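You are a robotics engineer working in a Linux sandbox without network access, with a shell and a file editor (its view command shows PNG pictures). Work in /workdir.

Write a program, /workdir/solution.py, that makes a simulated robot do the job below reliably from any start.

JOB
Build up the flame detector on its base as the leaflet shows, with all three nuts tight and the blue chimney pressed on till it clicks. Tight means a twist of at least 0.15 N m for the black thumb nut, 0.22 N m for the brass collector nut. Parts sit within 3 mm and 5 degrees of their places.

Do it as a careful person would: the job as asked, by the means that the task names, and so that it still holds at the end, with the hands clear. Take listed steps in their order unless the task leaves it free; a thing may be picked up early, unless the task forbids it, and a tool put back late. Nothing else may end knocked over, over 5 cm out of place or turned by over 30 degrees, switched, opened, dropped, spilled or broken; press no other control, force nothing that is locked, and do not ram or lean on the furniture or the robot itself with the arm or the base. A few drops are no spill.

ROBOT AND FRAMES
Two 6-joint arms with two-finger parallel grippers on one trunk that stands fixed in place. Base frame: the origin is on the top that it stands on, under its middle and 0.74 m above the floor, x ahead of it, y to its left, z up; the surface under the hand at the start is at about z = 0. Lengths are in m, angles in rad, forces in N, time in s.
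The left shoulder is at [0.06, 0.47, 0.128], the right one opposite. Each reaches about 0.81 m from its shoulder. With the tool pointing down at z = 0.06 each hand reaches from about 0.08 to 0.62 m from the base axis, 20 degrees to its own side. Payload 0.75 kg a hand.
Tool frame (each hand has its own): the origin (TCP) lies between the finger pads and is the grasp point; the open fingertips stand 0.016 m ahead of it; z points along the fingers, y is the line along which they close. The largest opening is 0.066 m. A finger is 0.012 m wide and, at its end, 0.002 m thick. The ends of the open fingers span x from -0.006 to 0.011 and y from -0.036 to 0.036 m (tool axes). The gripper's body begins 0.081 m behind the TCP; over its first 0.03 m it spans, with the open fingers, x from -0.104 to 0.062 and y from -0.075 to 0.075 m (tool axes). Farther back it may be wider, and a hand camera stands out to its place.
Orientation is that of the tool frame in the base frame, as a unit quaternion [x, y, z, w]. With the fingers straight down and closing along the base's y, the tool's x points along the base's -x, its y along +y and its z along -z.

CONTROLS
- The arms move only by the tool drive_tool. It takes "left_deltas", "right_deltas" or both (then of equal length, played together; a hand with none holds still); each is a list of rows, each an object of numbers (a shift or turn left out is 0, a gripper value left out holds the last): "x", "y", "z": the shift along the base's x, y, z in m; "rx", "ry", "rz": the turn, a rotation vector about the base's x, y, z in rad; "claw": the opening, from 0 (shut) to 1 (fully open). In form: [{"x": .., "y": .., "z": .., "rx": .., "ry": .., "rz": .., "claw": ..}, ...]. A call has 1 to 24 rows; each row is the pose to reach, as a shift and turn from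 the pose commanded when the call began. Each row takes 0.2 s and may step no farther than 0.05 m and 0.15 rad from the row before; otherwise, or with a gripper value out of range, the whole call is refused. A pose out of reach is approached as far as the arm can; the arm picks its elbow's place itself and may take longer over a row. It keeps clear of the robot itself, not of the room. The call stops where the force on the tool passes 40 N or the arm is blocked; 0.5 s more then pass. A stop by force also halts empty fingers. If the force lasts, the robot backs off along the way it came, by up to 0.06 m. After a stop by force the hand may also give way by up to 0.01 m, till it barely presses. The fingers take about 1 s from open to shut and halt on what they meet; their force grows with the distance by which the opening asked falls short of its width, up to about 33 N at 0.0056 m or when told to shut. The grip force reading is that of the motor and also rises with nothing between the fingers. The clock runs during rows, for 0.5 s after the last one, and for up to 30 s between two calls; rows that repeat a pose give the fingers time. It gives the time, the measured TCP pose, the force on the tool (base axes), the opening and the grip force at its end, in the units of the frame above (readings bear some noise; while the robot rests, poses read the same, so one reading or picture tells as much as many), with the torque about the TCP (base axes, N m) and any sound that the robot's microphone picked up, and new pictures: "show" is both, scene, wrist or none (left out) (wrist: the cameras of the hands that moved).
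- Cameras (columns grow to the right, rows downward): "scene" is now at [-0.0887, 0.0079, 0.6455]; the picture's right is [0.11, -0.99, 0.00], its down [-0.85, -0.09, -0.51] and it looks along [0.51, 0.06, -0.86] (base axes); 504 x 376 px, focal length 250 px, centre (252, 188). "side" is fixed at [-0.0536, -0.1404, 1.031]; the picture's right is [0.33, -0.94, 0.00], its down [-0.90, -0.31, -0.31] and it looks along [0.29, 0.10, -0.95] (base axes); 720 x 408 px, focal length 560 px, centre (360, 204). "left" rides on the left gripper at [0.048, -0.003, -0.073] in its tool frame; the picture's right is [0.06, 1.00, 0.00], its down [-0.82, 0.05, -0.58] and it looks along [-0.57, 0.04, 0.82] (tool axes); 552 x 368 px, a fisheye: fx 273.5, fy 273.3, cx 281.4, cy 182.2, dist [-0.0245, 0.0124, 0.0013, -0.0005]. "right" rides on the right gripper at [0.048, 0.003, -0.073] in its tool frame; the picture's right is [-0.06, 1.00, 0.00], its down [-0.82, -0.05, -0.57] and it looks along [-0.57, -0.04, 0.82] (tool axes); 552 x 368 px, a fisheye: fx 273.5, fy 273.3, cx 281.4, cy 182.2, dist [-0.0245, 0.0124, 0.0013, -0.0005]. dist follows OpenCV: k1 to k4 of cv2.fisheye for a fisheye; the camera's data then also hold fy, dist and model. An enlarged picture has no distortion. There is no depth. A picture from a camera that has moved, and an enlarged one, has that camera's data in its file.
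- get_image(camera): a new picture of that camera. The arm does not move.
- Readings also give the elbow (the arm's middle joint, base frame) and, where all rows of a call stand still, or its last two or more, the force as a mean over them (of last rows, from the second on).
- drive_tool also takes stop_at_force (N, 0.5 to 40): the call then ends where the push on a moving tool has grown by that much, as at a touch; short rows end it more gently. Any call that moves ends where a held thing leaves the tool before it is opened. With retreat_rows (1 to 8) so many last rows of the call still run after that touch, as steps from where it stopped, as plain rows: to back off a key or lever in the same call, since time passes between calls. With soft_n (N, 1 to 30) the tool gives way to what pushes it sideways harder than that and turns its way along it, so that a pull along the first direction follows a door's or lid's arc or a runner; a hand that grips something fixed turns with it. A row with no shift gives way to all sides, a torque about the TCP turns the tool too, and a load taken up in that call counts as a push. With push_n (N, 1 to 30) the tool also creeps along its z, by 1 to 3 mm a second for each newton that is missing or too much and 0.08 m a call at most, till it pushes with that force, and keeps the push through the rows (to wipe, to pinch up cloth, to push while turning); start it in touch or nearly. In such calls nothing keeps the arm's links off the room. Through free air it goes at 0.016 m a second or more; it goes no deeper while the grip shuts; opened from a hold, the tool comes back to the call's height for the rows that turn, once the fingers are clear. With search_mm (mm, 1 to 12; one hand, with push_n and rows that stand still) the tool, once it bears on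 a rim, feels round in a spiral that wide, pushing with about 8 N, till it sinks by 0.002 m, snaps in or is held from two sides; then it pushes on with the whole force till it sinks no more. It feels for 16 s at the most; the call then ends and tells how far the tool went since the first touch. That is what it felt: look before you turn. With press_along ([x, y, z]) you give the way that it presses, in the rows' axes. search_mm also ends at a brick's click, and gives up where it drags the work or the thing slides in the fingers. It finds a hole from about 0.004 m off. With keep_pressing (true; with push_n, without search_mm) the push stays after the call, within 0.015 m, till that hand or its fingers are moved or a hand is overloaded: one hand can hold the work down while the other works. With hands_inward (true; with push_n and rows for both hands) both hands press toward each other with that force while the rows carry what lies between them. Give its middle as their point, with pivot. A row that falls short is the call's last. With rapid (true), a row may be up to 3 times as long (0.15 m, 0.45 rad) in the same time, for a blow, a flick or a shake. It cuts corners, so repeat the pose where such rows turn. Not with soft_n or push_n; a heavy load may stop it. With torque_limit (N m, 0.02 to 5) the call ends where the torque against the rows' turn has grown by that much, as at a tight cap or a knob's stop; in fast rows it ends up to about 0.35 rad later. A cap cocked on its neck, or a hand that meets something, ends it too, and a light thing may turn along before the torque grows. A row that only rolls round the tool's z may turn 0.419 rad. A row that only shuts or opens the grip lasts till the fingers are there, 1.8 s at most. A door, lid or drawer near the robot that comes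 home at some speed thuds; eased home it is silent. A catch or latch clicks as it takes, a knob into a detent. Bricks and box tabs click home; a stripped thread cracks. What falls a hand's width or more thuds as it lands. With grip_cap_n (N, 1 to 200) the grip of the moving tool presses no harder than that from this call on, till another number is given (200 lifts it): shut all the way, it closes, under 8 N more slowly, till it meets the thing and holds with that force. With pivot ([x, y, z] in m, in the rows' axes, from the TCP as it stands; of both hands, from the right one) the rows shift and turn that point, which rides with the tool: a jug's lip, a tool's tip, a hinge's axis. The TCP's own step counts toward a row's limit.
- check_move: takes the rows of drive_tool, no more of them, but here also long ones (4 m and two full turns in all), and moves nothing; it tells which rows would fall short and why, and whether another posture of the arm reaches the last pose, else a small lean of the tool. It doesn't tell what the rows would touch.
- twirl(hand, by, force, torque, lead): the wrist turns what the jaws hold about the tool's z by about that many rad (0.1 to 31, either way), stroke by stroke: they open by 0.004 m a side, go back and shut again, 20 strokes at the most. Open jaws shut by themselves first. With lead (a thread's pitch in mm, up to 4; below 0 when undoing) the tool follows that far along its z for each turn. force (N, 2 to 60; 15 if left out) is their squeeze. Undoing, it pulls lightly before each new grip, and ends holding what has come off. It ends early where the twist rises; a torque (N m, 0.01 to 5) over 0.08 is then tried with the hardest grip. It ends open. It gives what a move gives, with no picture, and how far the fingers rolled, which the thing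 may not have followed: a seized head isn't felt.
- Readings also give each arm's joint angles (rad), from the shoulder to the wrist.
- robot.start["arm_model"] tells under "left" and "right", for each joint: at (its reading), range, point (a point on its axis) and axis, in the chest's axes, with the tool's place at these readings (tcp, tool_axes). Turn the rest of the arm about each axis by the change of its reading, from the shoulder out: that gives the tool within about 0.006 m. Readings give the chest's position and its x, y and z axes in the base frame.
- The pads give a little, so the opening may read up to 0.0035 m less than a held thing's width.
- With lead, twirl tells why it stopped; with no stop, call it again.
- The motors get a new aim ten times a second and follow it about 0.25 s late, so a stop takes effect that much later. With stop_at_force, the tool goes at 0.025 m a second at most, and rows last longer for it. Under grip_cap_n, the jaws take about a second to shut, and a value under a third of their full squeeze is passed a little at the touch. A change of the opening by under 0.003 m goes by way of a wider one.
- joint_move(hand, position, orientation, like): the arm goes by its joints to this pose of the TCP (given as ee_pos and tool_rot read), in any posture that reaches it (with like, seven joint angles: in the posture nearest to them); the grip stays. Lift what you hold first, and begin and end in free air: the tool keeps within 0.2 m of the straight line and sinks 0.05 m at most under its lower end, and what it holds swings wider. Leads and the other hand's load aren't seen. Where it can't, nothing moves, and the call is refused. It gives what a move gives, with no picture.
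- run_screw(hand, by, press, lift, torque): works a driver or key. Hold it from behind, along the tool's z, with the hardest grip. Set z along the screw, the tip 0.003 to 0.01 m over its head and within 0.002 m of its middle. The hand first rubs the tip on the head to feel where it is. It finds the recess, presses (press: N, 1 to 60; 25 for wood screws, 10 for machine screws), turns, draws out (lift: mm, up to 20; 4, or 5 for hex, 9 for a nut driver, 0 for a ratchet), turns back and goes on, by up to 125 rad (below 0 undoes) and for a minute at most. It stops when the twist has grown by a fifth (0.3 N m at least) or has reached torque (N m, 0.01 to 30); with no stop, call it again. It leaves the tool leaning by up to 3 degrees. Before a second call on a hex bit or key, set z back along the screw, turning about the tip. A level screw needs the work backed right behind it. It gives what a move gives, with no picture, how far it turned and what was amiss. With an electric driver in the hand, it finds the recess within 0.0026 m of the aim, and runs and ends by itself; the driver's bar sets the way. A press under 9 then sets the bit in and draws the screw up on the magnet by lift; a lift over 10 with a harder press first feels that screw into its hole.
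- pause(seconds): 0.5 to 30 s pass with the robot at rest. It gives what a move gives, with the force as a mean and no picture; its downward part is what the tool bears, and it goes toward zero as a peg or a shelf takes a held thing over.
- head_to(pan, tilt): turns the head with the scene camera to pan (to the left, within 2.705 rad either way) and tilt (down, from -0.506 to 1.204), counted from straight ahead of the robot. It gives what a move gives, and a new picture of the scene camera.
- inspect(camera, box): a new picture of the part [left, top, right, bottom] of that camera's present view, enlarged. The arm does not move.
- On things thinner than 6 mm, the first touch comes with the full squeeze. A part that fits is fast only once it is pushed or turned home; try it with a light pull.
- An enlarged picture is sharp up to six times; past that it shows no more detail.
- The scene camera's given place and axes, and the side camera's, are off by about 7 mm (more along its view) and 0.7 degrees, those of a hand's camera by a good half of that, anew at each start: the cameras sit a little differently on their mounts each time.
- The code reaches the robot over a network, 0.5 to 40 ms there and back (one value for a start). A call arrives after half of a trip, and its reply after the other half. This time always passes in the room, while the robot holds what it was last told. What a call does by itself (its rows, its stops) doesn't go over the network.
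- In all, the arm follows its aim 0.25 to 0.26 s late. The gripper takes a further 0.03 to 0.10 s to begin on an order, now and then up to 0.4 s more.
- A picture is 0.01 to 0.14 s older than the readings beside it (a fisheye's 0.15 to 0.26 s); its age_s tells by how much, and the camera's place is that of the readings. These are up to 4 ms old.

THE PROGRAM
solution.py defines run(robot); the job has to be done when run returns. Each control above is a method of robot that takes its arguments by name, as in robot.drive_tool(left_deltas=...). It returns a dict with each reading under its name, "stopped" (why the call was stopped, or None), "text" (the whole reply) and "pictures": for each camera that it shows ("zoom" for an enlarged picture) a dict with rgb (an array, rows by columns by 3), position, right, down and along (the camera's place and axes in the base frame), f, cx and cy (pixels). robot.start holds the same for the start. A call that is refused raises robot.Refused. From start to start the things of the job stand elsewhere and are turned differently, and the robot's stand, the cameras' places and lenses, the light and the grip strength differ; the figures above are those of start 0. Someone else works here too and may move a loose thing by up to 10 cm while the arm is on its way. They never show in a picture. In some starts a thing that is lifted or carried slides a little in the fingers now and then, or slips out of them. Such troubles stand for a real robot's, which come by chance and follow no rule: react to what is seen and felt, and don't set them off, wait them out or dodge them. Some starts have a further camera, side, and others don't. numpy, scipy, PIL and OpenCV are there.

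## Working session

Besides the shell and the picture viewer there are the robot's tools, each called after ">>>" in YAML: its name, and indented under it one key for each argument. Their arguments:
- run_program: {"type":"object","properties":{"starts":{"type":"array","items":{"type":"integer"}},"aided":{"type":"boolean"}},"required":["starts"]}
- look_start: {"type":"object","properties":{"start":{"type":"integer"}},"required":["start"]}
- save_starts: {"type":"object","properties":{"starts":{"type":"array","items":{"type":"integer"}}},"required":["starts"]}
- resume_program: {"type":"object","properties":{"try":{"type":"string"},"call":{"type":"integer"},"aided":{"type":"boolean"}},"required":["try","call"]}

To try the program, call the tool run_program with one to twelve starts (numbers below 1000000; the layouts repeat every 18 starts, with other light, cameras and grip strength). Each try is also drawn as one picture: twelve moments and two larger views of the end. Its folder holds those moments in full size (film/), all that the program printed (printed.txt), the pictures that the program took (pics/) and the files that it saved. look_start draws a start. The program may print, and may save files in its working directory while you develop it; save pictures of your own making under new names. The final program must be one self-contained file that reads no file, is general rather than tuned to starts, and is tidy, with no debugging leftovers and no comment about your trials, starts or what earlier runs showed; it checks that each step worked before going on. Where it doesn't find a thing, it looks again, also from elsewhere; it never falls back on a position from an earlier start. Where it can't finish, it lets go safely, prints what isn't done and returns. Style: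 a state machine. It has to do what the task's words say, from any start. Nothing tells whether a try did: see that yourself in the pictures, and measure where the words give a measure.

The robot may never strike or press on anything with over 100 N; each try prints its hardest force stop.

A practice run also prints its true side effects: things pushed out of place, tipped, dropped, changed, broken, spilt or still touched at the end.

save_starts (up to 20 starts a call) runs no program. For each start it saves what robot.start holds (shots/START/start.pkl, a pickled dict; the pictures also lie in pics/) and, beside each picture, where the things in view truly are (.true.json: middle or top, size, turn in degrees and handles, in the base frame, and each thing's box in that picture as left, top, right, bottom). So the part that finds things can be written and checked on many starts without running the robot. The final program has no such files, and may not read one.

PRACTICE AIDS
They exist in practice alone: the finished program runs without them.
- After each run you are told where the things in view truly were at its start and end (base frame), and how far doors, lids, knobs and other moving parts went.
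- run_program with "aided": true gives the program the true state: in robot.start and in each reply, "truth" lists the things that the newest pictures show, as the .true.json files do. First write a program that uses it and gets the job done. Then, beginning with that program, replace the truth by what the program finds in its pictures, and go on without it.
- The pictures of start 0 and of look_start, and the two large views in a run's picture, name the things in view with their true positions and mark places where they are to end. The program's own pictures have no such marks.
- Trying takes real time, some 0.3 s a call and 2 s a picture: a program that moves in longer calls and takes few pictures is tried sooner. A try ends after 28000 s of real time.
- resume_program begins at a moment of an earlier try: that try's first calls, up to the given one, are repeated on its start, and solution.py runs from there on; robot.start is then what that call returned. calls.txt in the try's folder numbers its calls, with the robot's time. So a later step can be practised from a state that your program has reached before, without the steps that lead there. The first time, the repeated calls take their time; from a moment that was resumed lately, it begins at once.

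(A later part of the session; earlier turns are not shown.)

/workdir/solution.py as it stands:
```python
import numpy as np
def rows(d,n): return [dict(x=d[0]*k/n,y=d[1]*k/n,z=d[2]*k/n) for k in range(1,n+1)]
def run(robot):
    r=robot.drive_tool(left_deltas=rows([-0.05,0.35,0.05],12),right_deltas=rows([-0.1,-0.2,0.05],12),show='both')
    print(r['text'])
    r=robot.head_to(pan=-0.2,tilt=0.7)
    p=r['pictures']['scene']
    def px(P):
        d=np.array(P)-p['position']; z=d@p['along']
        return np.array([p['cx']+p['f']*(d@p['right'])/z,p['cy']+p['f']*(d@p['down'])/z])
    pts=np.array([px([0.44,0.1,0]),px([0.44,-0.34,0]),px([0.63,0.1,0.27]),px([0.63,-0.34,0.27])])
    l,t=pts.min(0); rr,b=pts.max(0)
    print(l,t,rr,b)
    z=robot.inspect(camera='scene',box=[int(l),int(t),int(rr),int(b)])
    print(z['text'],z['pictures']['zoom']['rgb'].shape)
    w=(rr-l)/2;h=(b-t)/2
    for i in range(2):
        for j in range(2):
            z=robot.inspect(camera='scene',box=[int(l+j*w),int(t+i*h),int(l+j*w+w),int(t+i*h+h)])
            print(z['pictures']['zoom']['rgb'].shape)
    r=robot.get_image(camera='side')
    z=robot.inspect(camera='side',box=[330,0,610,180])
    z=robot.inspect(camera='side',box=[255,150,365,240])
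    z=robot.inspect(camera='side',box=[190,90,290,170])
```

View /workdir/runs/002_start0/film.png

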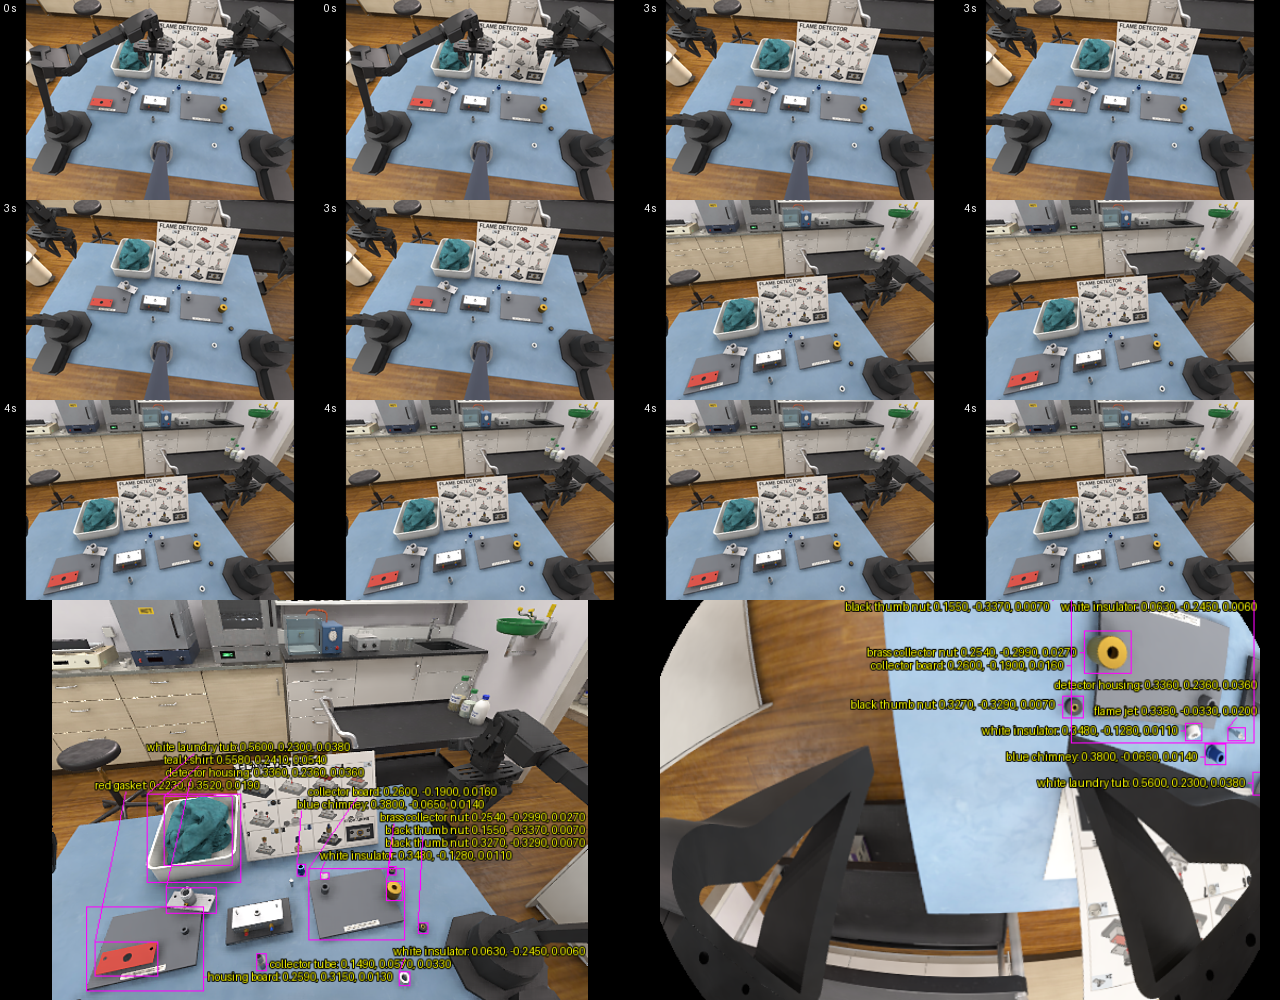

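```bash
cd /workdir; cat > /workdir/mont.py <<'E'
import sys,cv2,numpy as np
def mont(files,out,cols=2,scale=1.0,labels=None):
    ims=[cv2.imread(f) if isinstance(f,str) else f for f in files]
    ims=[cv2.resize(i,None,fx=scale,fy=scale,interpolation=cv2.INTER_CUBIC if scale>1 else cv2.INTER_AREA) for i in ims]
    h=max(i.shape[0] for i in ims);w=max(i.shape[1] for i in ims)
    R=(len(ims)+cols-1)//cols
    o=np.zeros((R*h,cols*w,3),np.uint8)
    for k,i in enumerate(ims):
        if labels is not None: l=labels[k]
        else: l=files[k].split('/')[-1][:-4] if isinstance(files[k],str) else ''
        i=np.ascontiguousarray(i)
        cv2.putText(i,l,(3,13),cv2.FONT_HERSHEY_SIMPLEX,0.45,(0,255,255),1)
        o[k//cols*h:k//cols*h+i.shape[0],k%cols*w:k%cols*w+i.shape[1]]=i
    cv2.imwrite(out,o)
if __name__=='__main__':
    mont(sys.argv[4:],sys.argv[1],int(sys.argv[2]),float(sys.argv[3]))
E
P=runs/002_start0/pics; python3 mont.py /tmp/a.png 2 1.5 $P/00[4-7]_zoom.png; python3 mont.py /tmp/b.png 2 1 $P/009_zoom.png $P/01[01]_zoom.png $P/003_zoom.png; cat $P/004_zoom.json $P/010_zoom.json
```

```text
{"position": [-0.0706, -0.0182, 0.6729], "right": [-0.199, -0.98, 0.0], "down": [-0.6316, 0.1283, -0.7646], "along": [0.7493, -0.1522, -0.6445], "f": 1595.8, "cx": 554.7, "cy": 337.8, "age_s": 0.041}{"position": [-0.0536, -0.1404, 1.031], "right": [0.3301, -0.9439, 0.0], "down": [-0.8989, -0.3144, -0.3053], "along": [0.2882, 0.1008, -0.9523], "f": 2540.9, "cx": 586.7, "cy": 244.8, "age_s": 0.07}
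```

View /tmp/a.png

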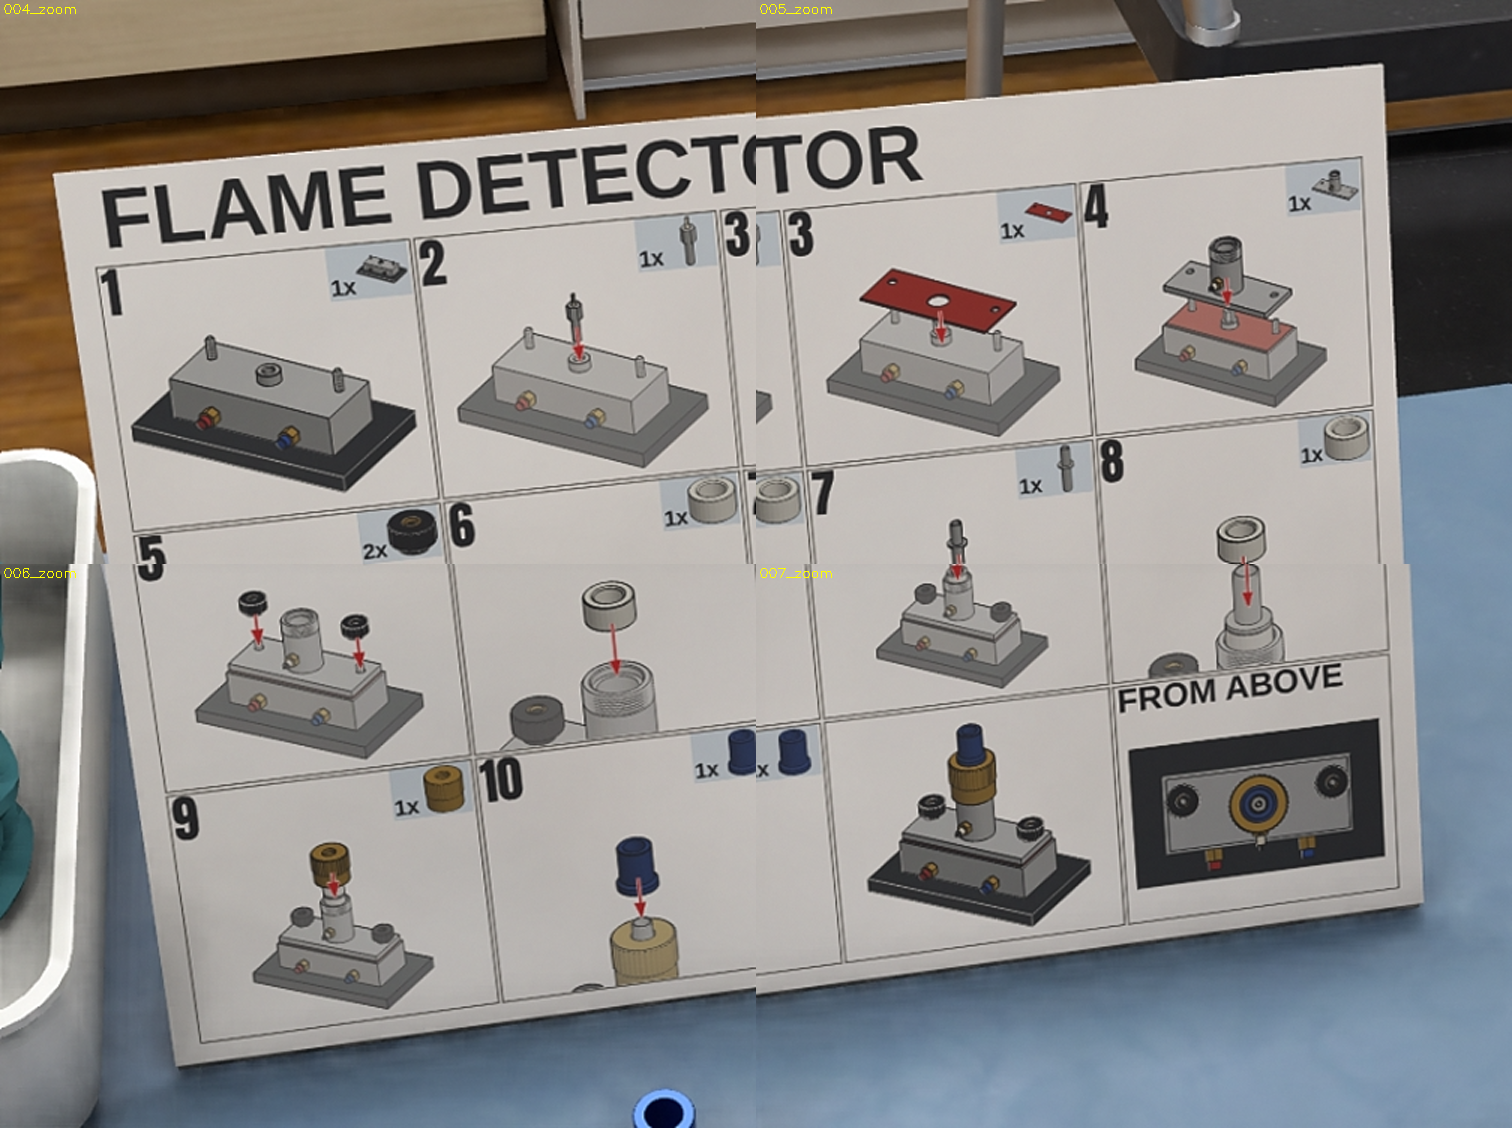

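View /tmp/b.png

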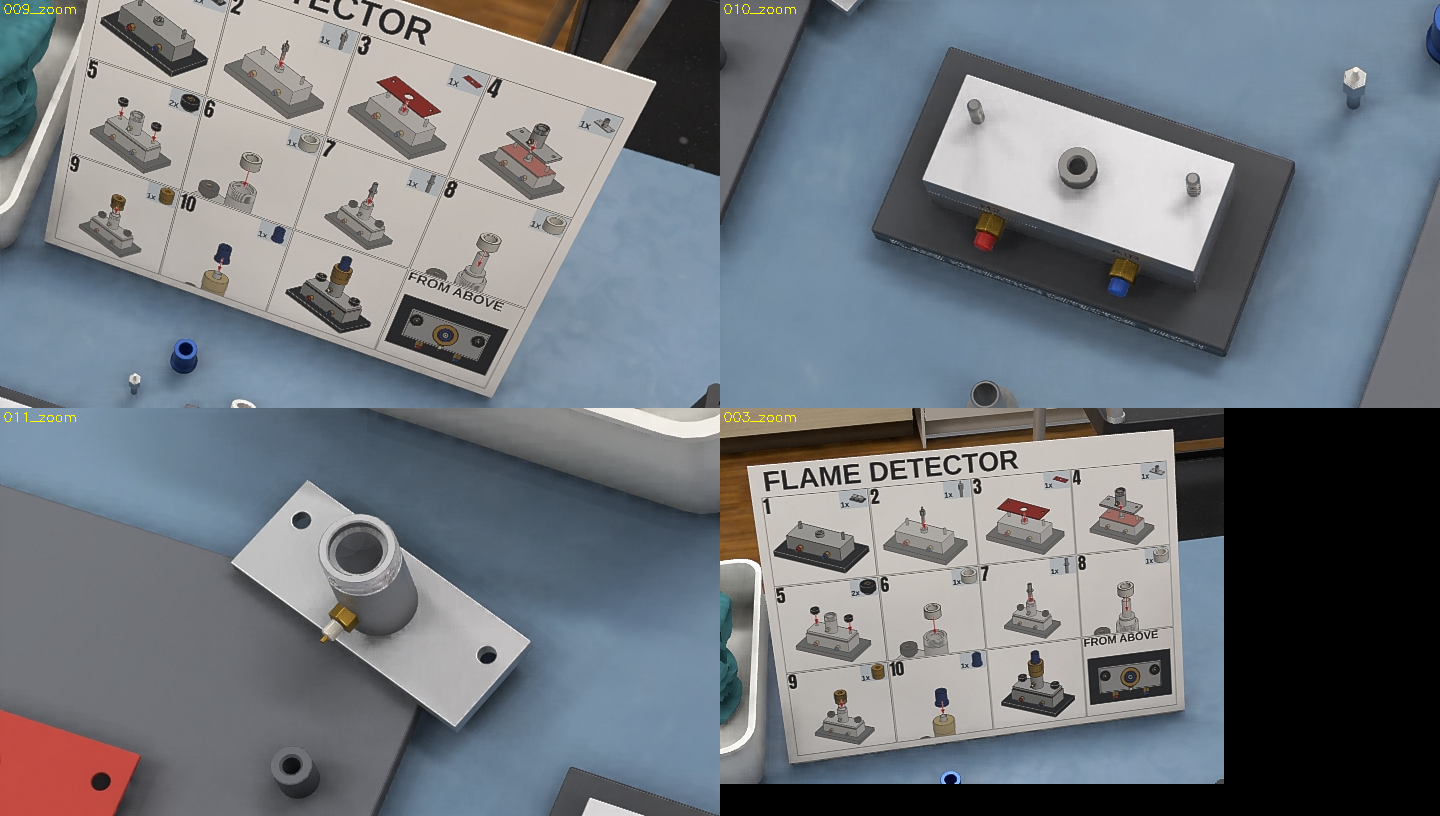

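```bash
mkdir -p /workdir/dev; cd /workdir/dev; cat > xlib.py <<'E'
import numpy as np, pickle, time, cv2
from scipy.spatial.transform import Rotation as Rot
DOWN=np.diag([-1.0,1.0,-1.0])
def rv(v): return Rot.from_rotvec(np.asarray(v,float)).as_matrix()
def Rz(a): return rv([0,0,a])
def logR(R): return Rot.from_matrix(R).as_rotvec()
class X:
    def __init__(s,robot):
        s.robot=robot; s.last=robot.start; s.log=[]; s.npic=0; s.t0=time.time()
        s.rec('start',{},robot.start)
    def rec(s,name,kw,r):
        d={k:v for k,v in r.items() if k!='pictures'}
        d['pictures']={c:{a:b for a,b in p.items() if a!='rgb'} for c,p in r.get('pictures',{}).items()}
        d['pic']=s.npic if d['pictures'] else None
        if d['pictures']: s.npic+=1
        d['wall']=time.time()-s.t0
        s.log.append((name,kw,d))
    def call(s,name,tag=None,**kw):
        r=getattr(s.robot,name)(**kw); s.rec(name,dict(kw,tag=tag),r)
        if 'left_ee_pos' in r or 'right_ee_pos' in r: s.last={**s.last,**r}
        if r.get('stopped'): print('STOPPED',name,r['stopped'])
        return r
    def save(s): pickle.dump(s.log,open('log.pkl','wb'))
    def pose(s,h): return np.array(s.last[h+'_ee_pos']),Rot.from_quat(s.last[h+'_tool_rot']).as_matrix()
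    def shift(s,h,d=(0,0,0),w=(0,0,0),claw=None,step=0.03,astep=0.12,hold=0,**kw):
        d=np.array(d,float);w=np.array(w,float)
        n=max(1,int(np.ceil(max(np.linalg.norm(d)/step,np.linalg.norm(w)/astep))))
        parts=int(np.ceil(n/20)); n=int(np.ceil(n/parts))
        for _ in range(parts):
            rows=[]
            for k in list(range(1,n+1))+[n]*hold:
                a=d*k/n/parts;b=w*k/n/parts
                row=dict(x=a[0],y=a[1],z=a[2],rx=b[0],ry=b[1],rz=b[2])
                if claw is not None: row['claw']=claw
                rows.append({k:float(v) for k,v in row.items()})
            r=s.call('drive_tool',**{h+'_deltas':rows},**kw)
            if r['stopped']: break
        return r
    def go(s,h,p,R=None,fix=0,**kw):
        for i in range(1+fix):
            p0,R0=s.pose(h)
            r=s.shift(h,np.array(p)-p0,logR(R@R0.T) if R is not None else (0,0,0),**kw)
        return r
    def pic(s,cam,tag=None): return s.call('get_image',tag=tag,camera=cam)['pictures'][cam]
    def zoom(s,cam,box,tag=None): return s.call('inspect',tag=tag,camera=cam,box=[int(round(b)) for b in box])['pictures']['zoom']
def project(p,P):
    d=np.atleast_2d(P)-p['position']; x,y,z=d@p['right'],d@p['down'],d@p['along']
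    if p.get('model')=='fisheye':
        r=np.hypot(x,y)+1e-12; th=np.arctan2(r,z); k=p['dist']
        td=th*(1+k[0]*th**2+k[1]*th**4+k[2]*th**6+k[3]*th**8)
        return np.c_[p['cx']+p['f']*td*x/r,p['cy']+p['fy']*td*y/r]
    return np.c_[p['cx']+p['f']*x/z,p['cy']+p.get('fy',p['f'])*y/z]
def box_at(uv,w,h,W,H):
    l=np.clip(uv[0]-w/2,0,W-w);t=np.clip(uv[1]-h/2,0,H-h)
    return [l,t,l+w,t+h]
E
cat > e1.py <<'E'
def run(robot):
    x=X(robot)
    try: main(x)
    finally: x.save()
def main(x):
    T={}
    for t in x.robot.start['truth'] if isinstance(x.robot.start['truth'],list) else x.robot.start['truth']['things']: T.setdefault(t['name'],[]).append(t)
    print(x.robot.start['truth'])
    B=np.array([0.255,0.06,0.045])
    x.go('left',[0.25,0.42,0.25],DOWN)
    h='right'
    # finger pictures
    x.go(h,[0.25,-0.19,0.2],DOWN)
    x.go(h,[0.25,-0.19,0.1],DOWN)
    for c in (1,0.5,0):
        x.shift(h,claw=c,hold=3)
        x.pic(h,'fingers'); x.zoom(h,[180,60,380,193],'fingers')
    x.shift(h,claw=1,hold=2)
    x.go(h,[0.25,-0.19,0.17],DOWN)
    for yaw,z in ((0,0.15),(0,0.10),(1.2,0.11),(-1.2,0.11)):
        x.go(h,[B[0]+0.02*np.cos(yaw),B[1]+0.02*np.sin(yaw),z],Rz(yaw)@DOWN,fix=1)
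        p=x.pic(h,'base'); uv=project(p,B)[0]
        x.zoom(h,box_at(uv,330,220,552,368),'base')
    # oblique view from the front
    x.go(h,[0.25,0.0,0.16],DOWN)
    R=rv([0,-0.45,0])@DOWN
    x.go(h,[0.225,0.06,0.115],R,fix=1)
    p=x.pic(h,'base'); uv=project(p,B)[0]
    x.zoom(h,box_at(uv,330,220,552,368),'base')
    for d in (-0.045,0,0.045):
        x.zoom(h,box_at(project(p,B+[0,d,0.005])[0],120,80,552,368),'base')
    x.go(h,[0.25,-0.1,0.2],DOWN)
    x.go(h,[0.25,-0.42,0.25],DOWN)
    p=x.pic('scene')
    x.zoom('scene',box_at(project(p,B)[0],84,63,504,376),'base')
    for n,l in T.items():
        if n in('flame jet','red gasket','detector housing','white insulator','collector tube','black thumb nut','brass collector nut','blue chimney'):
            for t in l: x.zoom('scene',box_at(project(p,t['centre'])[0],84,63,504,376),n)
    print('wall',time.time()-x.t0)
E
cat xlib.py e1.py > ../solution.py
```

```text
(no output)
```

>>> run_program:
  starts: [0]
  aided: true

```text
start 0: the program ran to its end; ended at 36 s after 52 calls; force stops 0; side effects: none; picture: runs/003_start0/film.png
truly, at the start (base frame, m): flame jet middle [0.338, -0.033, 0.02], turned -18.0 degrees; red gasket middle [0.223, 0.352, 0.019], turned -89.0 degrees; detector housing middle [0.336, 0.236, 0.036], turned -108.0 degrees; white insulator middle [0.348, -0.128, 0.011], turned 129.0 degrees; collector tube middle [0.149, 0.057, 0.033], turned -52.0 degrees; white insulator middle [0.063, -0.245, 0.006], turned 155.0 degrees; black thumb nut middle [0.327, -0.329, 0.007], turned 52.0 degrees; black thumb nut middle [0.155, -0.337, 0.007], turned -126.0 degrees; brass collector nut middle [0.254, -0.299, 0.027], turned -146.0 degrees; blue chimney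 middle [0.38, -0.065, 0.014], turned -178.0 degrees; detector base middle [0.255, 0.06, 0.03], turned -90.0 degrees; detector leaflet middle [0.537, -0.122, 0.133], turned -92.0 degrees; collector board middle [0.26, -0.19, 0.016], turned -90.0 degrees; teal t-shirt middle [0.558, 0.241, 0.054]; housing board middle [0.259, 0.315, 0.013], turned -89.0 degrees; white laundry tub middle [0.56, 0.23, 0.038], turned -90.0 degrees
truly, at the end (base frame, m): flame jet middle [0.338, -0.033, 0.02], turned -18.0 degrees; red gasket middle [0.223, 0.352, 0.019], turned -89.0 degrees; detector housing middle [0.336, 0.236, 0.036], turned -108.0 degrees; white insulator middle [0.348, -0.128, 0.011], turned 129.0 degrees; collector tube middle [0.149, 0.057, 0.033], turned -52.0 degrees; white insulator middle [0.063, -0.245, 0.006], turned 155.0 degrees; black thumb nut middle [0.327, -0.329, 0.007], turned 52.0 degrees; black thumb nut middle [0.155, -0.337, 0.007], turned -126.0 degrees; brass collector nut middle [0.254, -0.299, 0.027], turned -146.0 degrees; blue chimney middle [0.38, -0.065, 0.014], turned -178.0 degrees; housing board middle [0.259, 0.315, 0.013], turned -89.0 degrees; collector board middle [0.26, -0.19, 0.016], turned -90.0 degrees; teal t-shirt middle [0.558, 0.241, 0.054]; detector base middle [0.255, 0.06, 0.03], turned -90.0 degrees; white laundry tub middle [0.56, 0.23, 0.038], turned -90.0 degrees; detector leaflet middle [0.537, -0.122, 0.133], turned -92.0 degrees
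[{'name': 'flame jet', 'centre': [0.338, -0.033, 0.02], 'size': [0.01, 0.01, 0.04], 'yaw': -18.0, 'tilt': 0, 'foot_top_z': [0.0, 0.04]}, {'name': 'red gasket', 'centre': [0.223, 0.352, 0.019], 'size': [0.116, 0.046, 0.002], 'yaw': -89.0, 'tilt': 0, 'foot_top_z': [0.018, 0.02]}, {'name': 'detector housing', 'centre': [0.336, 0.236, 0.036], 'size': [0.116, 0.05, 0.052], 'yaw': -108.0, 'tilt': 0, 'foot_top_z': [0.01, 0.062]}, {'name': 'white insulator', 'centre': [0.348, -0.128, 0.011], 'size': [0.022, 0.022, 0.012], 'yaw': 129.0, 'tilt': 40, 'foot_top_z': [-0.003, 0.026]}, {'name': 'collector tube', 'centre': [0.149, 0.057, 0.033], 'size': [0.021, 0.021, 0.065], 'yaw': -52.0, 'tilt': 0, 'foot_top_z': [0.0, 0.065]}, {'name': 'white insulator', 'centre': [0.063, -0.245, 0.006], 'size': [0.022, 0.022, 0.012], 'yaw': 155.0, 'tilt': 0, 'foot_top_z': [0.0, 0.012]}, {'name': 'black thumb nut', 'centre': [0.327, -0.329, 0.007], 'size': [0.022, 0.022, 0.014], 'yaw': 52.0, 'tilt': 0, 'foot_top_z': [0.0, 0.014]}, {'name': 'black thumb nut', 'centre': [0.155, -0.337, 0.007], 'size': [0.022, 0.022, 0.014], 'yaw': -126.0, 'tilt': 0, 'foot_top_z': [0.0, 0.014]}, {'name': 'brass collector nut', 'centre': [0.254, -0.299, 0.027], 'size': [0.038, 0.038, 0.034], 'yaw': -146.0, 'tilt': 0, 'foot_top_z': [0.01, 0.044]}, {'name': 'blue chimney', 'centre': [0.38, -0.065, 0.014], 'size': [0.024, 0.024, 0.028], 'yaw': -178.0, 'tilt': 0, 'foot_top_z': [0.0, 0.028]}, {'name': 'detector base', 'centre': [0.255, 0.06, 0.03], 'size': [0.16, 0.09, 0.06], 'yaw': -90.0, 'tilt': 0, 'foot_top_z': [0.0, 0.06]}, {'name': 'detector leaflet', 'centre': [0.537, -0.122, 0.133], 'size': [0.42, 0.193, 0.265], 'yaw': -92.0, 'tilt': 0, 'foot_top_z': [0.0, 0.265]}, {'name': 'collector board', 'centre': [0.26, -0.19, 0.016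], 'size': [0.22, 0.16, 0.032], 'yaw': -90.0, 'tilt': 0, 'foot_top_z': [0.0, 0.032]}, {'name': 'teal t-shirt', 'centre': [0.558, 0.241, 0.054], 'corners': [[0.448, 0.206, 0.02], [0.652, 0.162, 0.069], [0.673, 0.318, 0.017], [0.459, 0.311, 0.016]], 'top_z': 0.151}, {'name': 'housing board', 'centre': [0.259, 0.315, 0.013], 'size': [0.22, 0.16, 0.025], 'yaw': -89.0, 'tilt': 0, 'foot_top_z': [0.0, 0.025]}, {'name': 'white laundry tub', 'centre': [0.56, 0.23, 0.038], 'size': [0.23, 0.28, 0.075], 'yaw': -90.0, 'tilt': 0, 'foot_top_z': [0.0, 0.075]}]
wall 81.65785956382751
```

```bash
cd /workdir; ls runs; ls runs/*3_start0/pics | head -100 | grep png | tr '\n' ' '
```

```text
002_start0
003_start0
000_left.png 000_right.png 000_scene.png 000_side.png 006_right.png 007_zoom.png 009_right.png 010_zoom.png 012_right.png 013_zoom.png 019_right.png 020_zoom.png 024_right.png 025_zoom.png 028_right.png 029_zoom.png 033_right.png 034_zoom.png 039_right.png 040_zoom.png 041_zoom.png 042_zoom.png 043_zoom.png 047_scene.png 048_zoom.png 049_zoom.png 050_zoom.png 051_zoom.png 052_zoom.png 053_zoom.png 054_zoom.png 055_zoom.png 056_zoom.png 057_zoom.png 058_zoom.png 
```

```bash
cd /workdir; P=runs/003_start0/pics; python3 mont.py /tmp/a.png 3 0.95 $P/006_right.png $P/009_right.png $P/012_right.png $P/007_zoom.png $P/010_zoom.png $P/013_zoom.png $P/019_right.png $P/024_right.png $P/028_right.png ; python3 mont.py /tmp/b.png 3 0.95 $P/020_zoom.png $P/025_zoom.png $P/029_zoom.png $P/034_zoom.png $P/04[0-3]_zoom.png $P/039_right.png;  python3 mont.py /tmp/c.png 4 0.78 $P/04[89]_zoom.png $P/05*_zoom.png; cat $P/006_right.json; echo; cat $P/007_zoom.json; echo; cat $P/020_zoom.json; echo; cat $P/019_right.json; echo; python3 -c "
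import pickle
for n,k,r in pickle.load(open('runs/003_start0/log.pkl','rb')): print(n,r.get('t'),round(r['wall'],1),end=' | ')"; ls runs/003_start0
```

```text
{"position": [0.1997, -0.1877, 0.1777], "right": [0.0685, 0.9975, 0.0131], "down": [0.8093, -0.0633, 0.5839], "along": [0.5833, -0.0294, -0.8117], "f": 273.5, "cx": 281.4, "cy": 182.2, "fy": 273.3, "dist": [-0.0245, 0.0124, 0.0013, -0.0005], "model": "fisheye", "age_s": 0.211}
{"position": [0.1997, -0.1877, 0.1777], "right": [0.0685, 0.9975, 0.0131], "down": [0.8093, -0.0633, 0.5839], "along": [0.5833, -0.0294, -0.8117], "f": 663.1, "cx": 280.1, "cy": 431.1, "age_s": 0.208}
{"position": [0.2282, 0.0569, 0.218], "right": [0.0645, 0.9979, -0.0009], "down": [0.8129, -0.052, 0.5799], "along": [0.5787, -0.0381, -0.8146], "f": 319.6, "cx": 258.1, "cy": 404.9, "age_s": 0.221}
{"position": [0.2282, 0.0569, 0.218], "right": [0.0645, 0.9979, -0.0009], "down": [0.8129, -0.052, 0.5799], "along": [0.5787, -0.0381, -0.8146], "f": 273.5, "cx": 281.4, "cy": 182.2, "fy": 273.3, "dist": [-0.0245, 0.0124, 0.0013, -0.0005], "model": "fisheye", "age_s": 0.211}
start 0.0 0.0 | drive_tool 3.0 2.6 | drive_tool 4.5 3.9 | drive_tool 5.8 5.1 | drive_tool 7.1 6.9 | get_image None 8.7 | inspect None 10.3 | drive_tool 8.9 12.1 | get_image None 13.9 | inspect None 15.3 | drive_tool 10.6 16.9 | get_image None 18.9 | inspect None 20.3 | drive_tool 12.6 22.4 | drive_tool 13.7 24.3 | drive_tool 16.1 27.1 | drive_tool 16.9 28.0 | get_image None 29.8 | inspect None 31.5 | drive_tool 17.8 32.4 | drive_tool 18.5 33.6 | get_image None 35.5 | inspect None 37.1 | drive_tool 20.3 38.9 | drive_tool 21.2 39.9 | get_image None 42.2 | inspect None 43.8 | drive_tool 25.2 47.2 | drive_tool 25.9 48.6 | get_image None 50.6 | inspect None 52.2 | drive_tool 28.6 54.8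 | drive_tool 30.2 56.6 | drive_tool 31.0 58.0 | get_image None 60.0 | inspect None 61.8 | inspect None 63.5 | inspect None 65.0 | inspect None 66.9 | drive_tool 33.0 69.0 | drive_tool 35.7 71.8 | get_image None 73.4 | inspect None 74.1 | inspect None 74.8 | inspect None 75.6 | inspect None 76.4 | inspect None 77.2 | inspect None 77.9 | inspect None 78.7 | inspect None 79.4 | inspect None 80.2 | inspect None 81.0 | inspect None 81.7 | calls.txt
film
film.png
log.pkl
pics
printed.txt
solution.py
```

View /tmp/a.png

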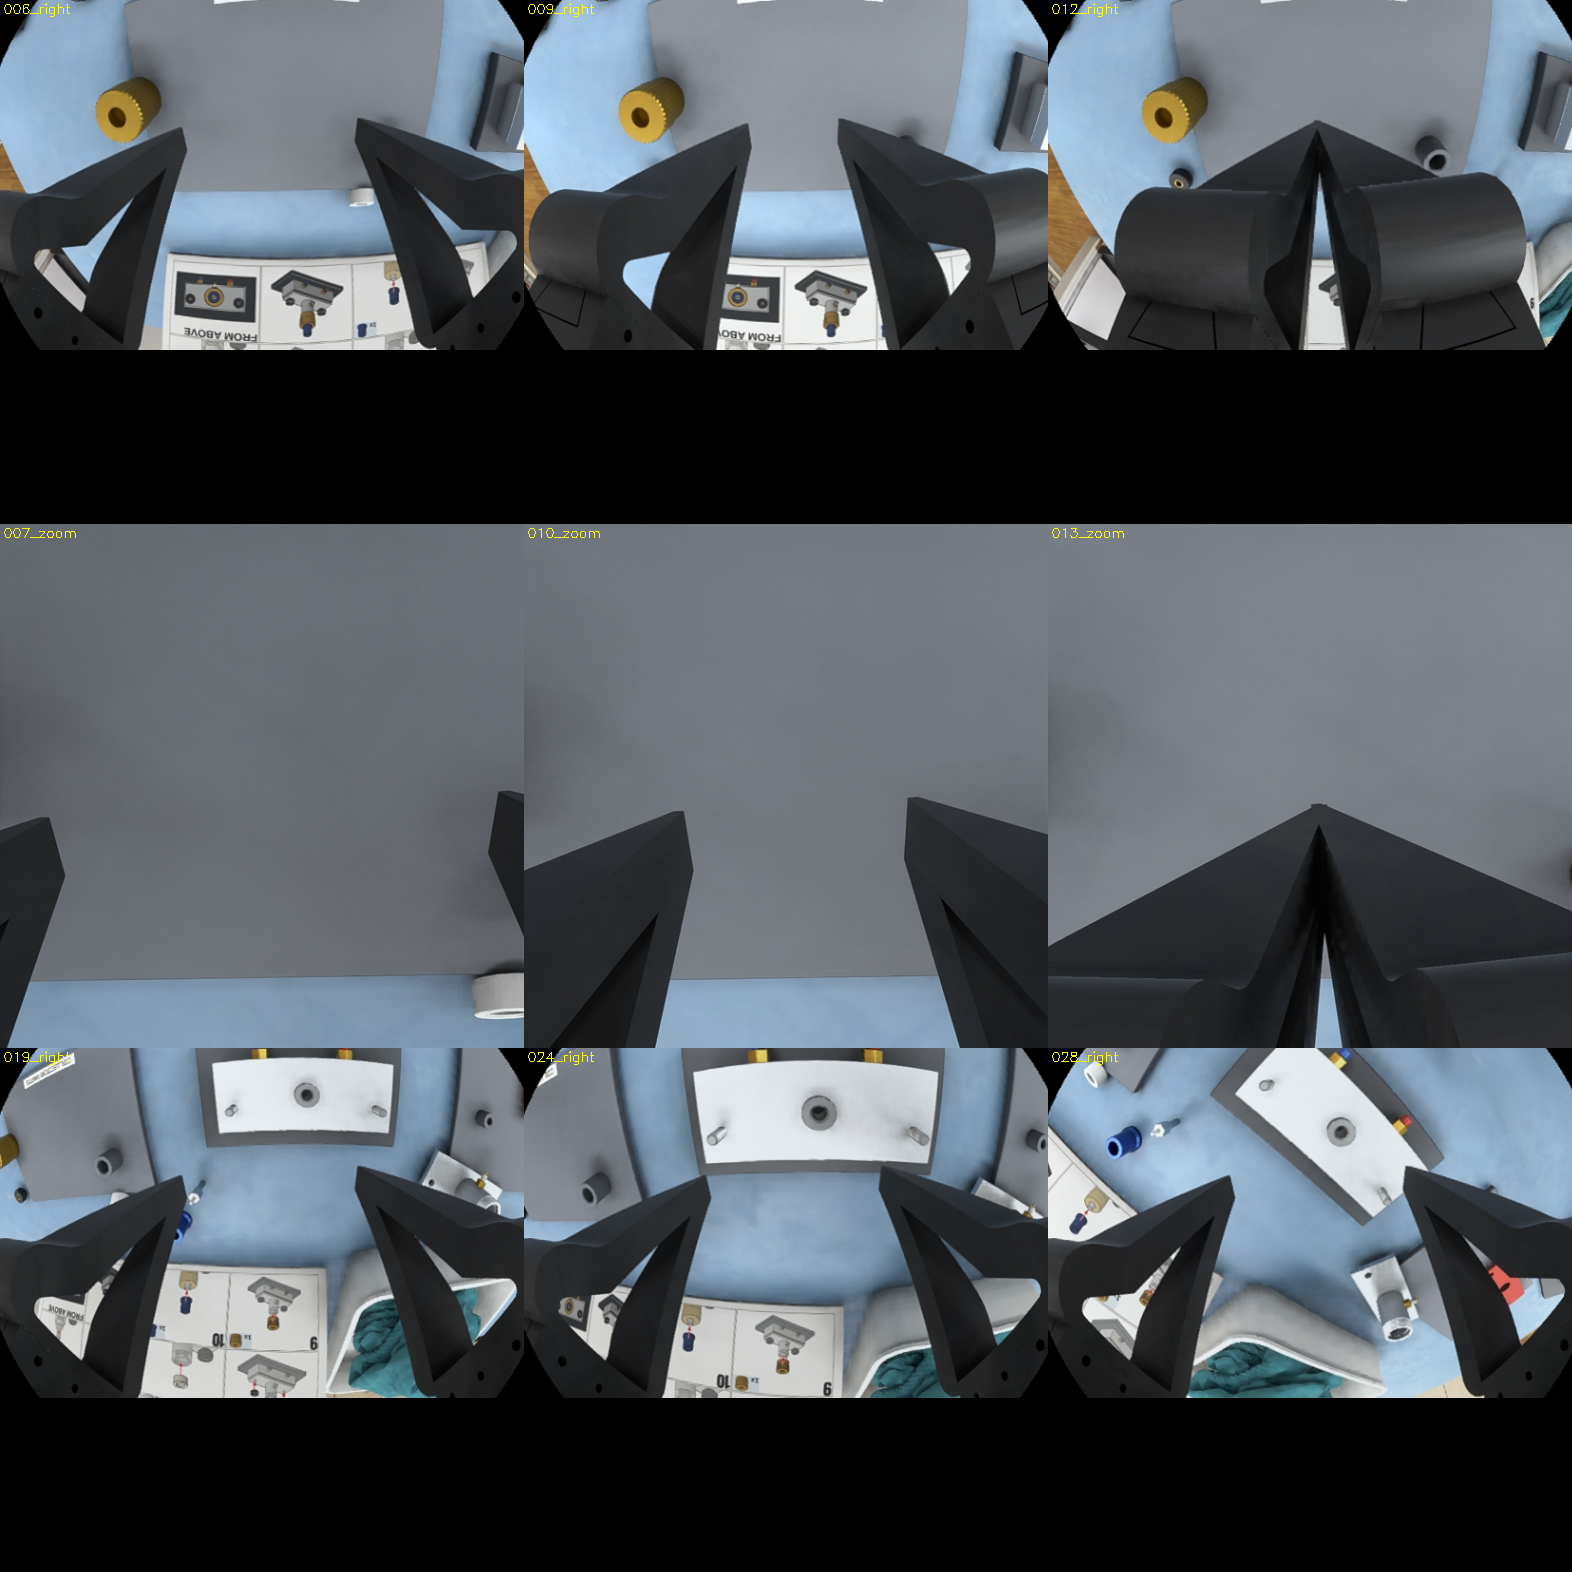

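View /tmp/b.png

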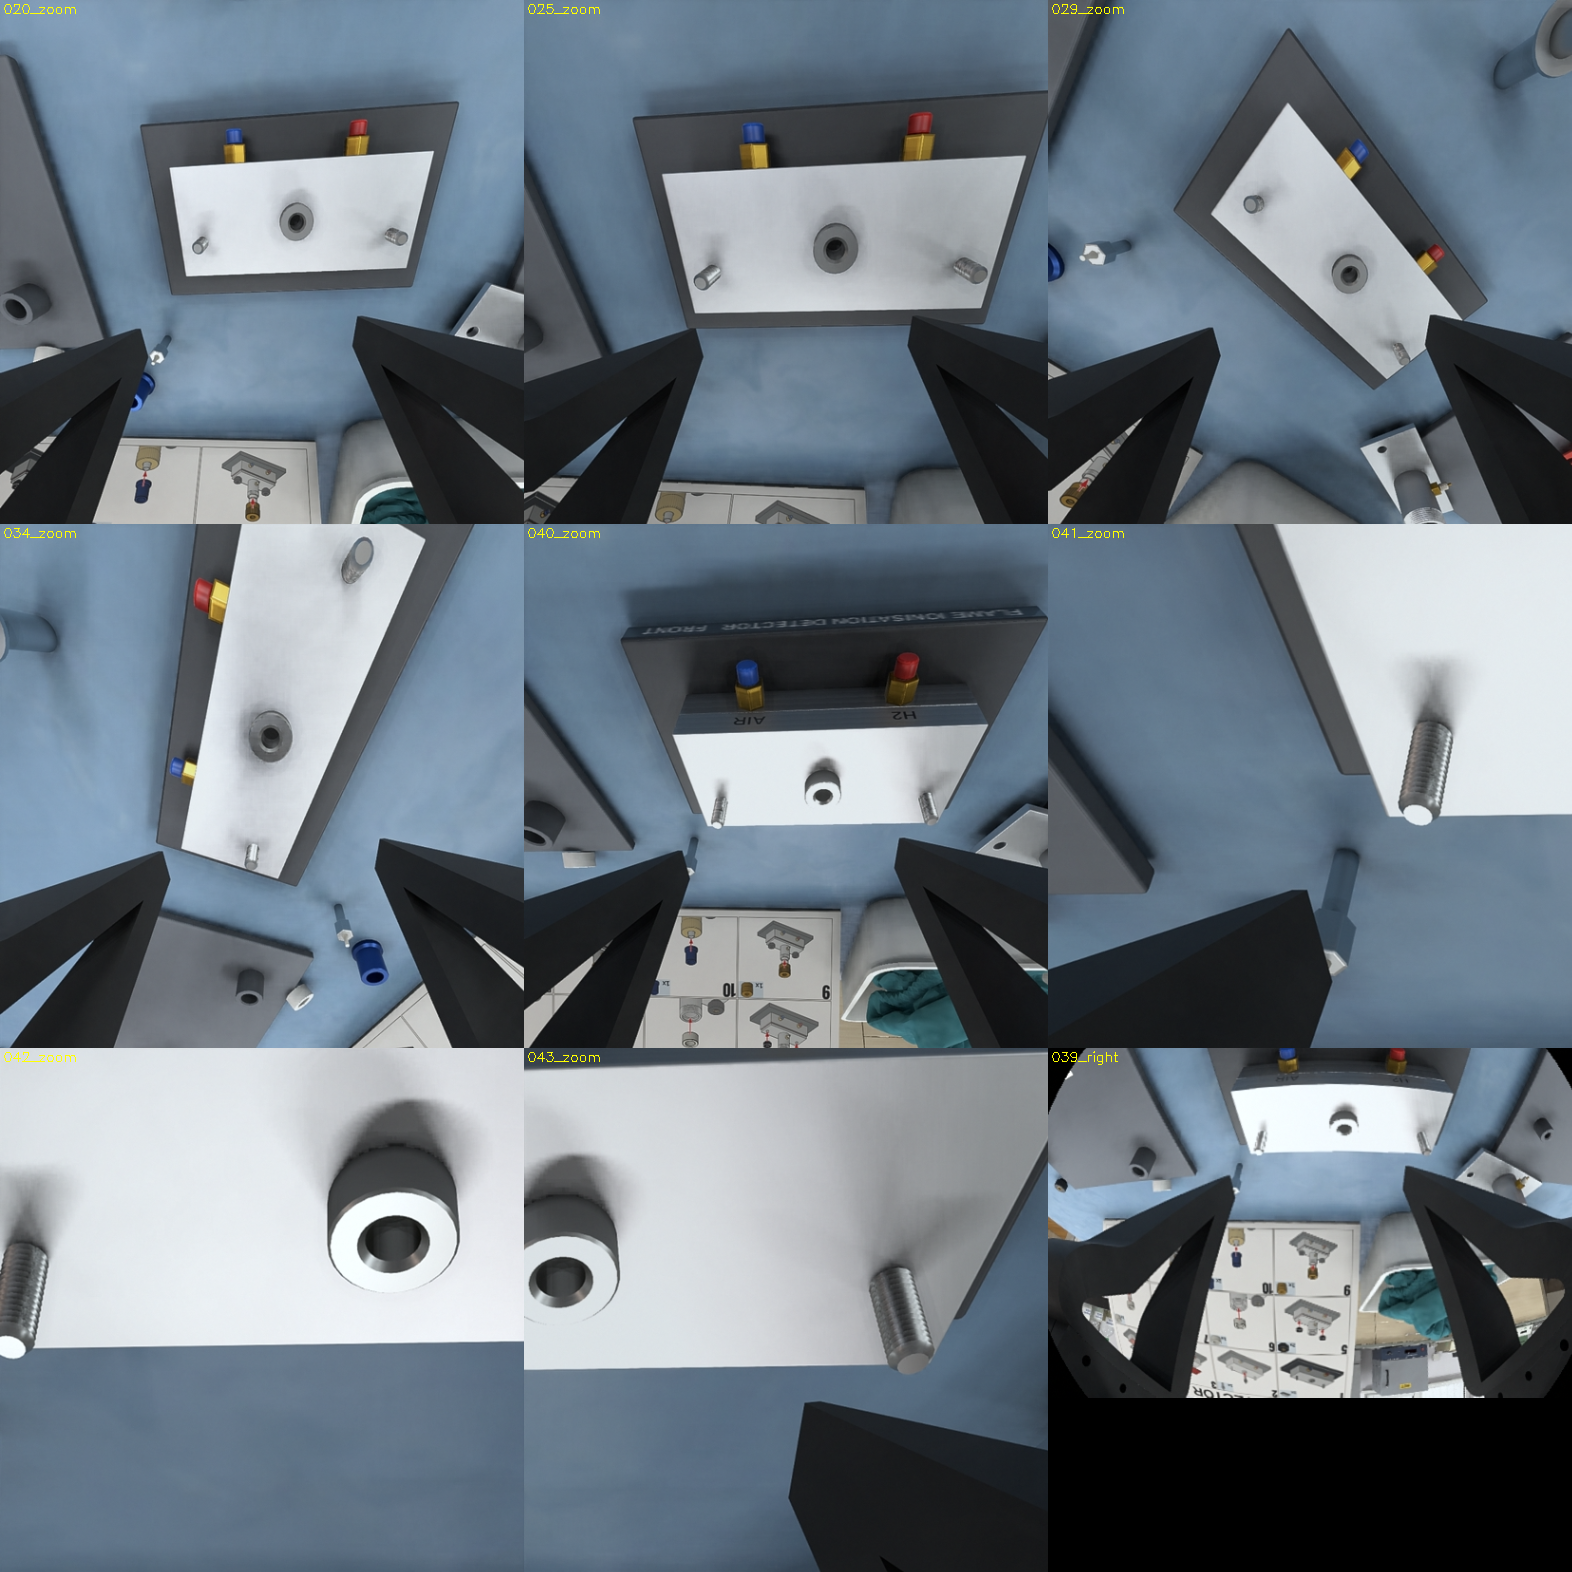

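View /tmp/c.png

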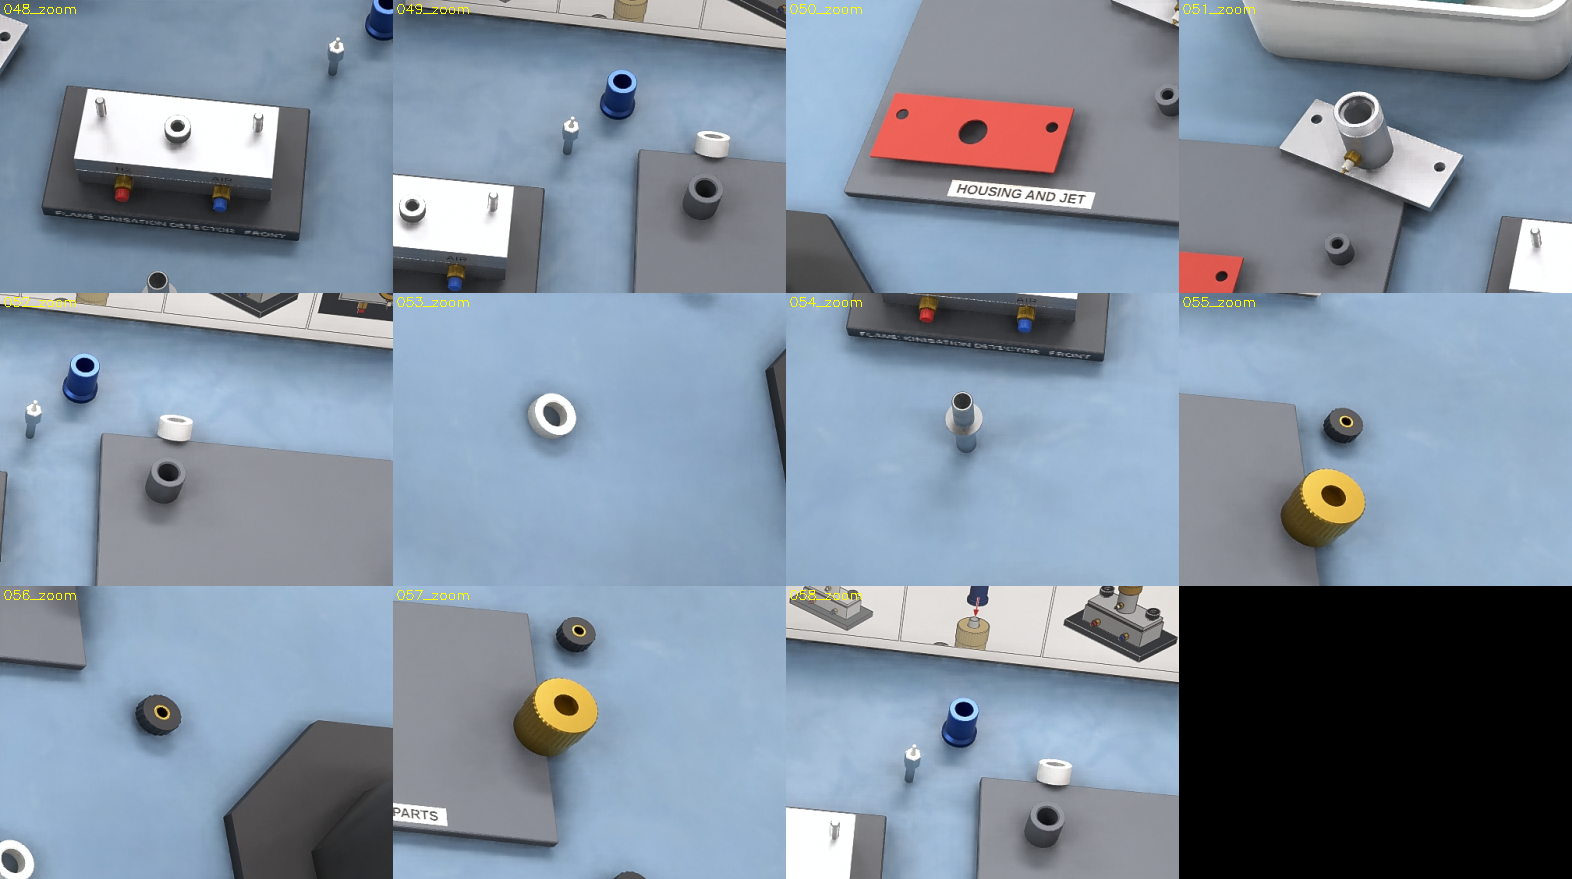

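```bash
cd /workdir/dev; cat > e2.py <<'E'
def run(robot):
    x=X(robot)
    try: main(x)
    finally: x.save()
def aim_box(p,pts,m=15):
    uv=project(p,pts); lo=uv.min(0)-m; hi=uv.max(0)+m
    lo=np.clip(lo,0,[500,330]); hi=np.clip(hi,lo+30,[552,368])
    return [lo[0],lo[1],hi[0],hi[1]]
def camfor(x,h):
    p0=x.robot.start['pictures'][h]; a=np.array(x.robot.start[h+'_ee_pos']); R0=Rot.from_quat(x.robot.start[h+'_tool_rot']).as_matrix()
    b,R=x.pose(h); D=R@R0.T
    return dict(p0,position=b+D@(p0['position']-a),right=D@p0['right'],down=D@p0['down'],along=D@p0['along'])
def main(x):
    B=[np.array(t['centre']) for t in x.robot.start['truth'] if t['name']=='detector base'][0]+[0,0,0.012]
    C=B+np.array([[a,b,0] for a in(-.04,.04) for b in(-.07,.07)])
    rng=np.random.default_rng(1)
    x.go('left',[0.25,0.42,0.25],DOWN)
    for h,sg in(('right',-1),('left',1)):
        def shot(tag): x.zoom(h,aim_box(camfor(x,h),C),tag)
        x.go(h,[0.27,B[1]+sg*0.05,0.22],DOWN)
        yaws=[0,0,0.5,1.0,1.5,1.2,0.6,0,-0.5,-1.0,-1.5,-1.2,-0.6,0,0.3,-0.3]
        for i,yaw in enumerate(yaws):
            tilt=rng.uniform(-0.35,0.35,2)*(i>0)
            R=Rz(yaw)@rv([tilt[0],tilt[1],0])@DOWN
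            d=rng.uniform(0.075,0.17)
            P=B-R@np.array([-0.015-0.25*d+rng.uniform(-.01,.01),rng.uniform(-.03,.03),d])
            x.go(h,P,R); shot('wide')
        if h=='right':
            x.go(h,B+[0.015,0,0.065],DOWN); shot('small')
            for ax in range(3):
                for d in (1,1,1,1,-1,-1,-1,-1,-3,3):
                    v=np.zeros(3);v[ax]=d*0.001
                    x.shift(h,v); shot('small')
        x.go(h,[0.27,B[1]+sg*0.05,0.22],DOWN)
        x.go(h,[0.25,sg*0.42,0.25],DOWN)
    print('wall',time.time()-x.t0)
E
cat xlib.py e2.py > ../solution.py
```

```text
(no output)
```

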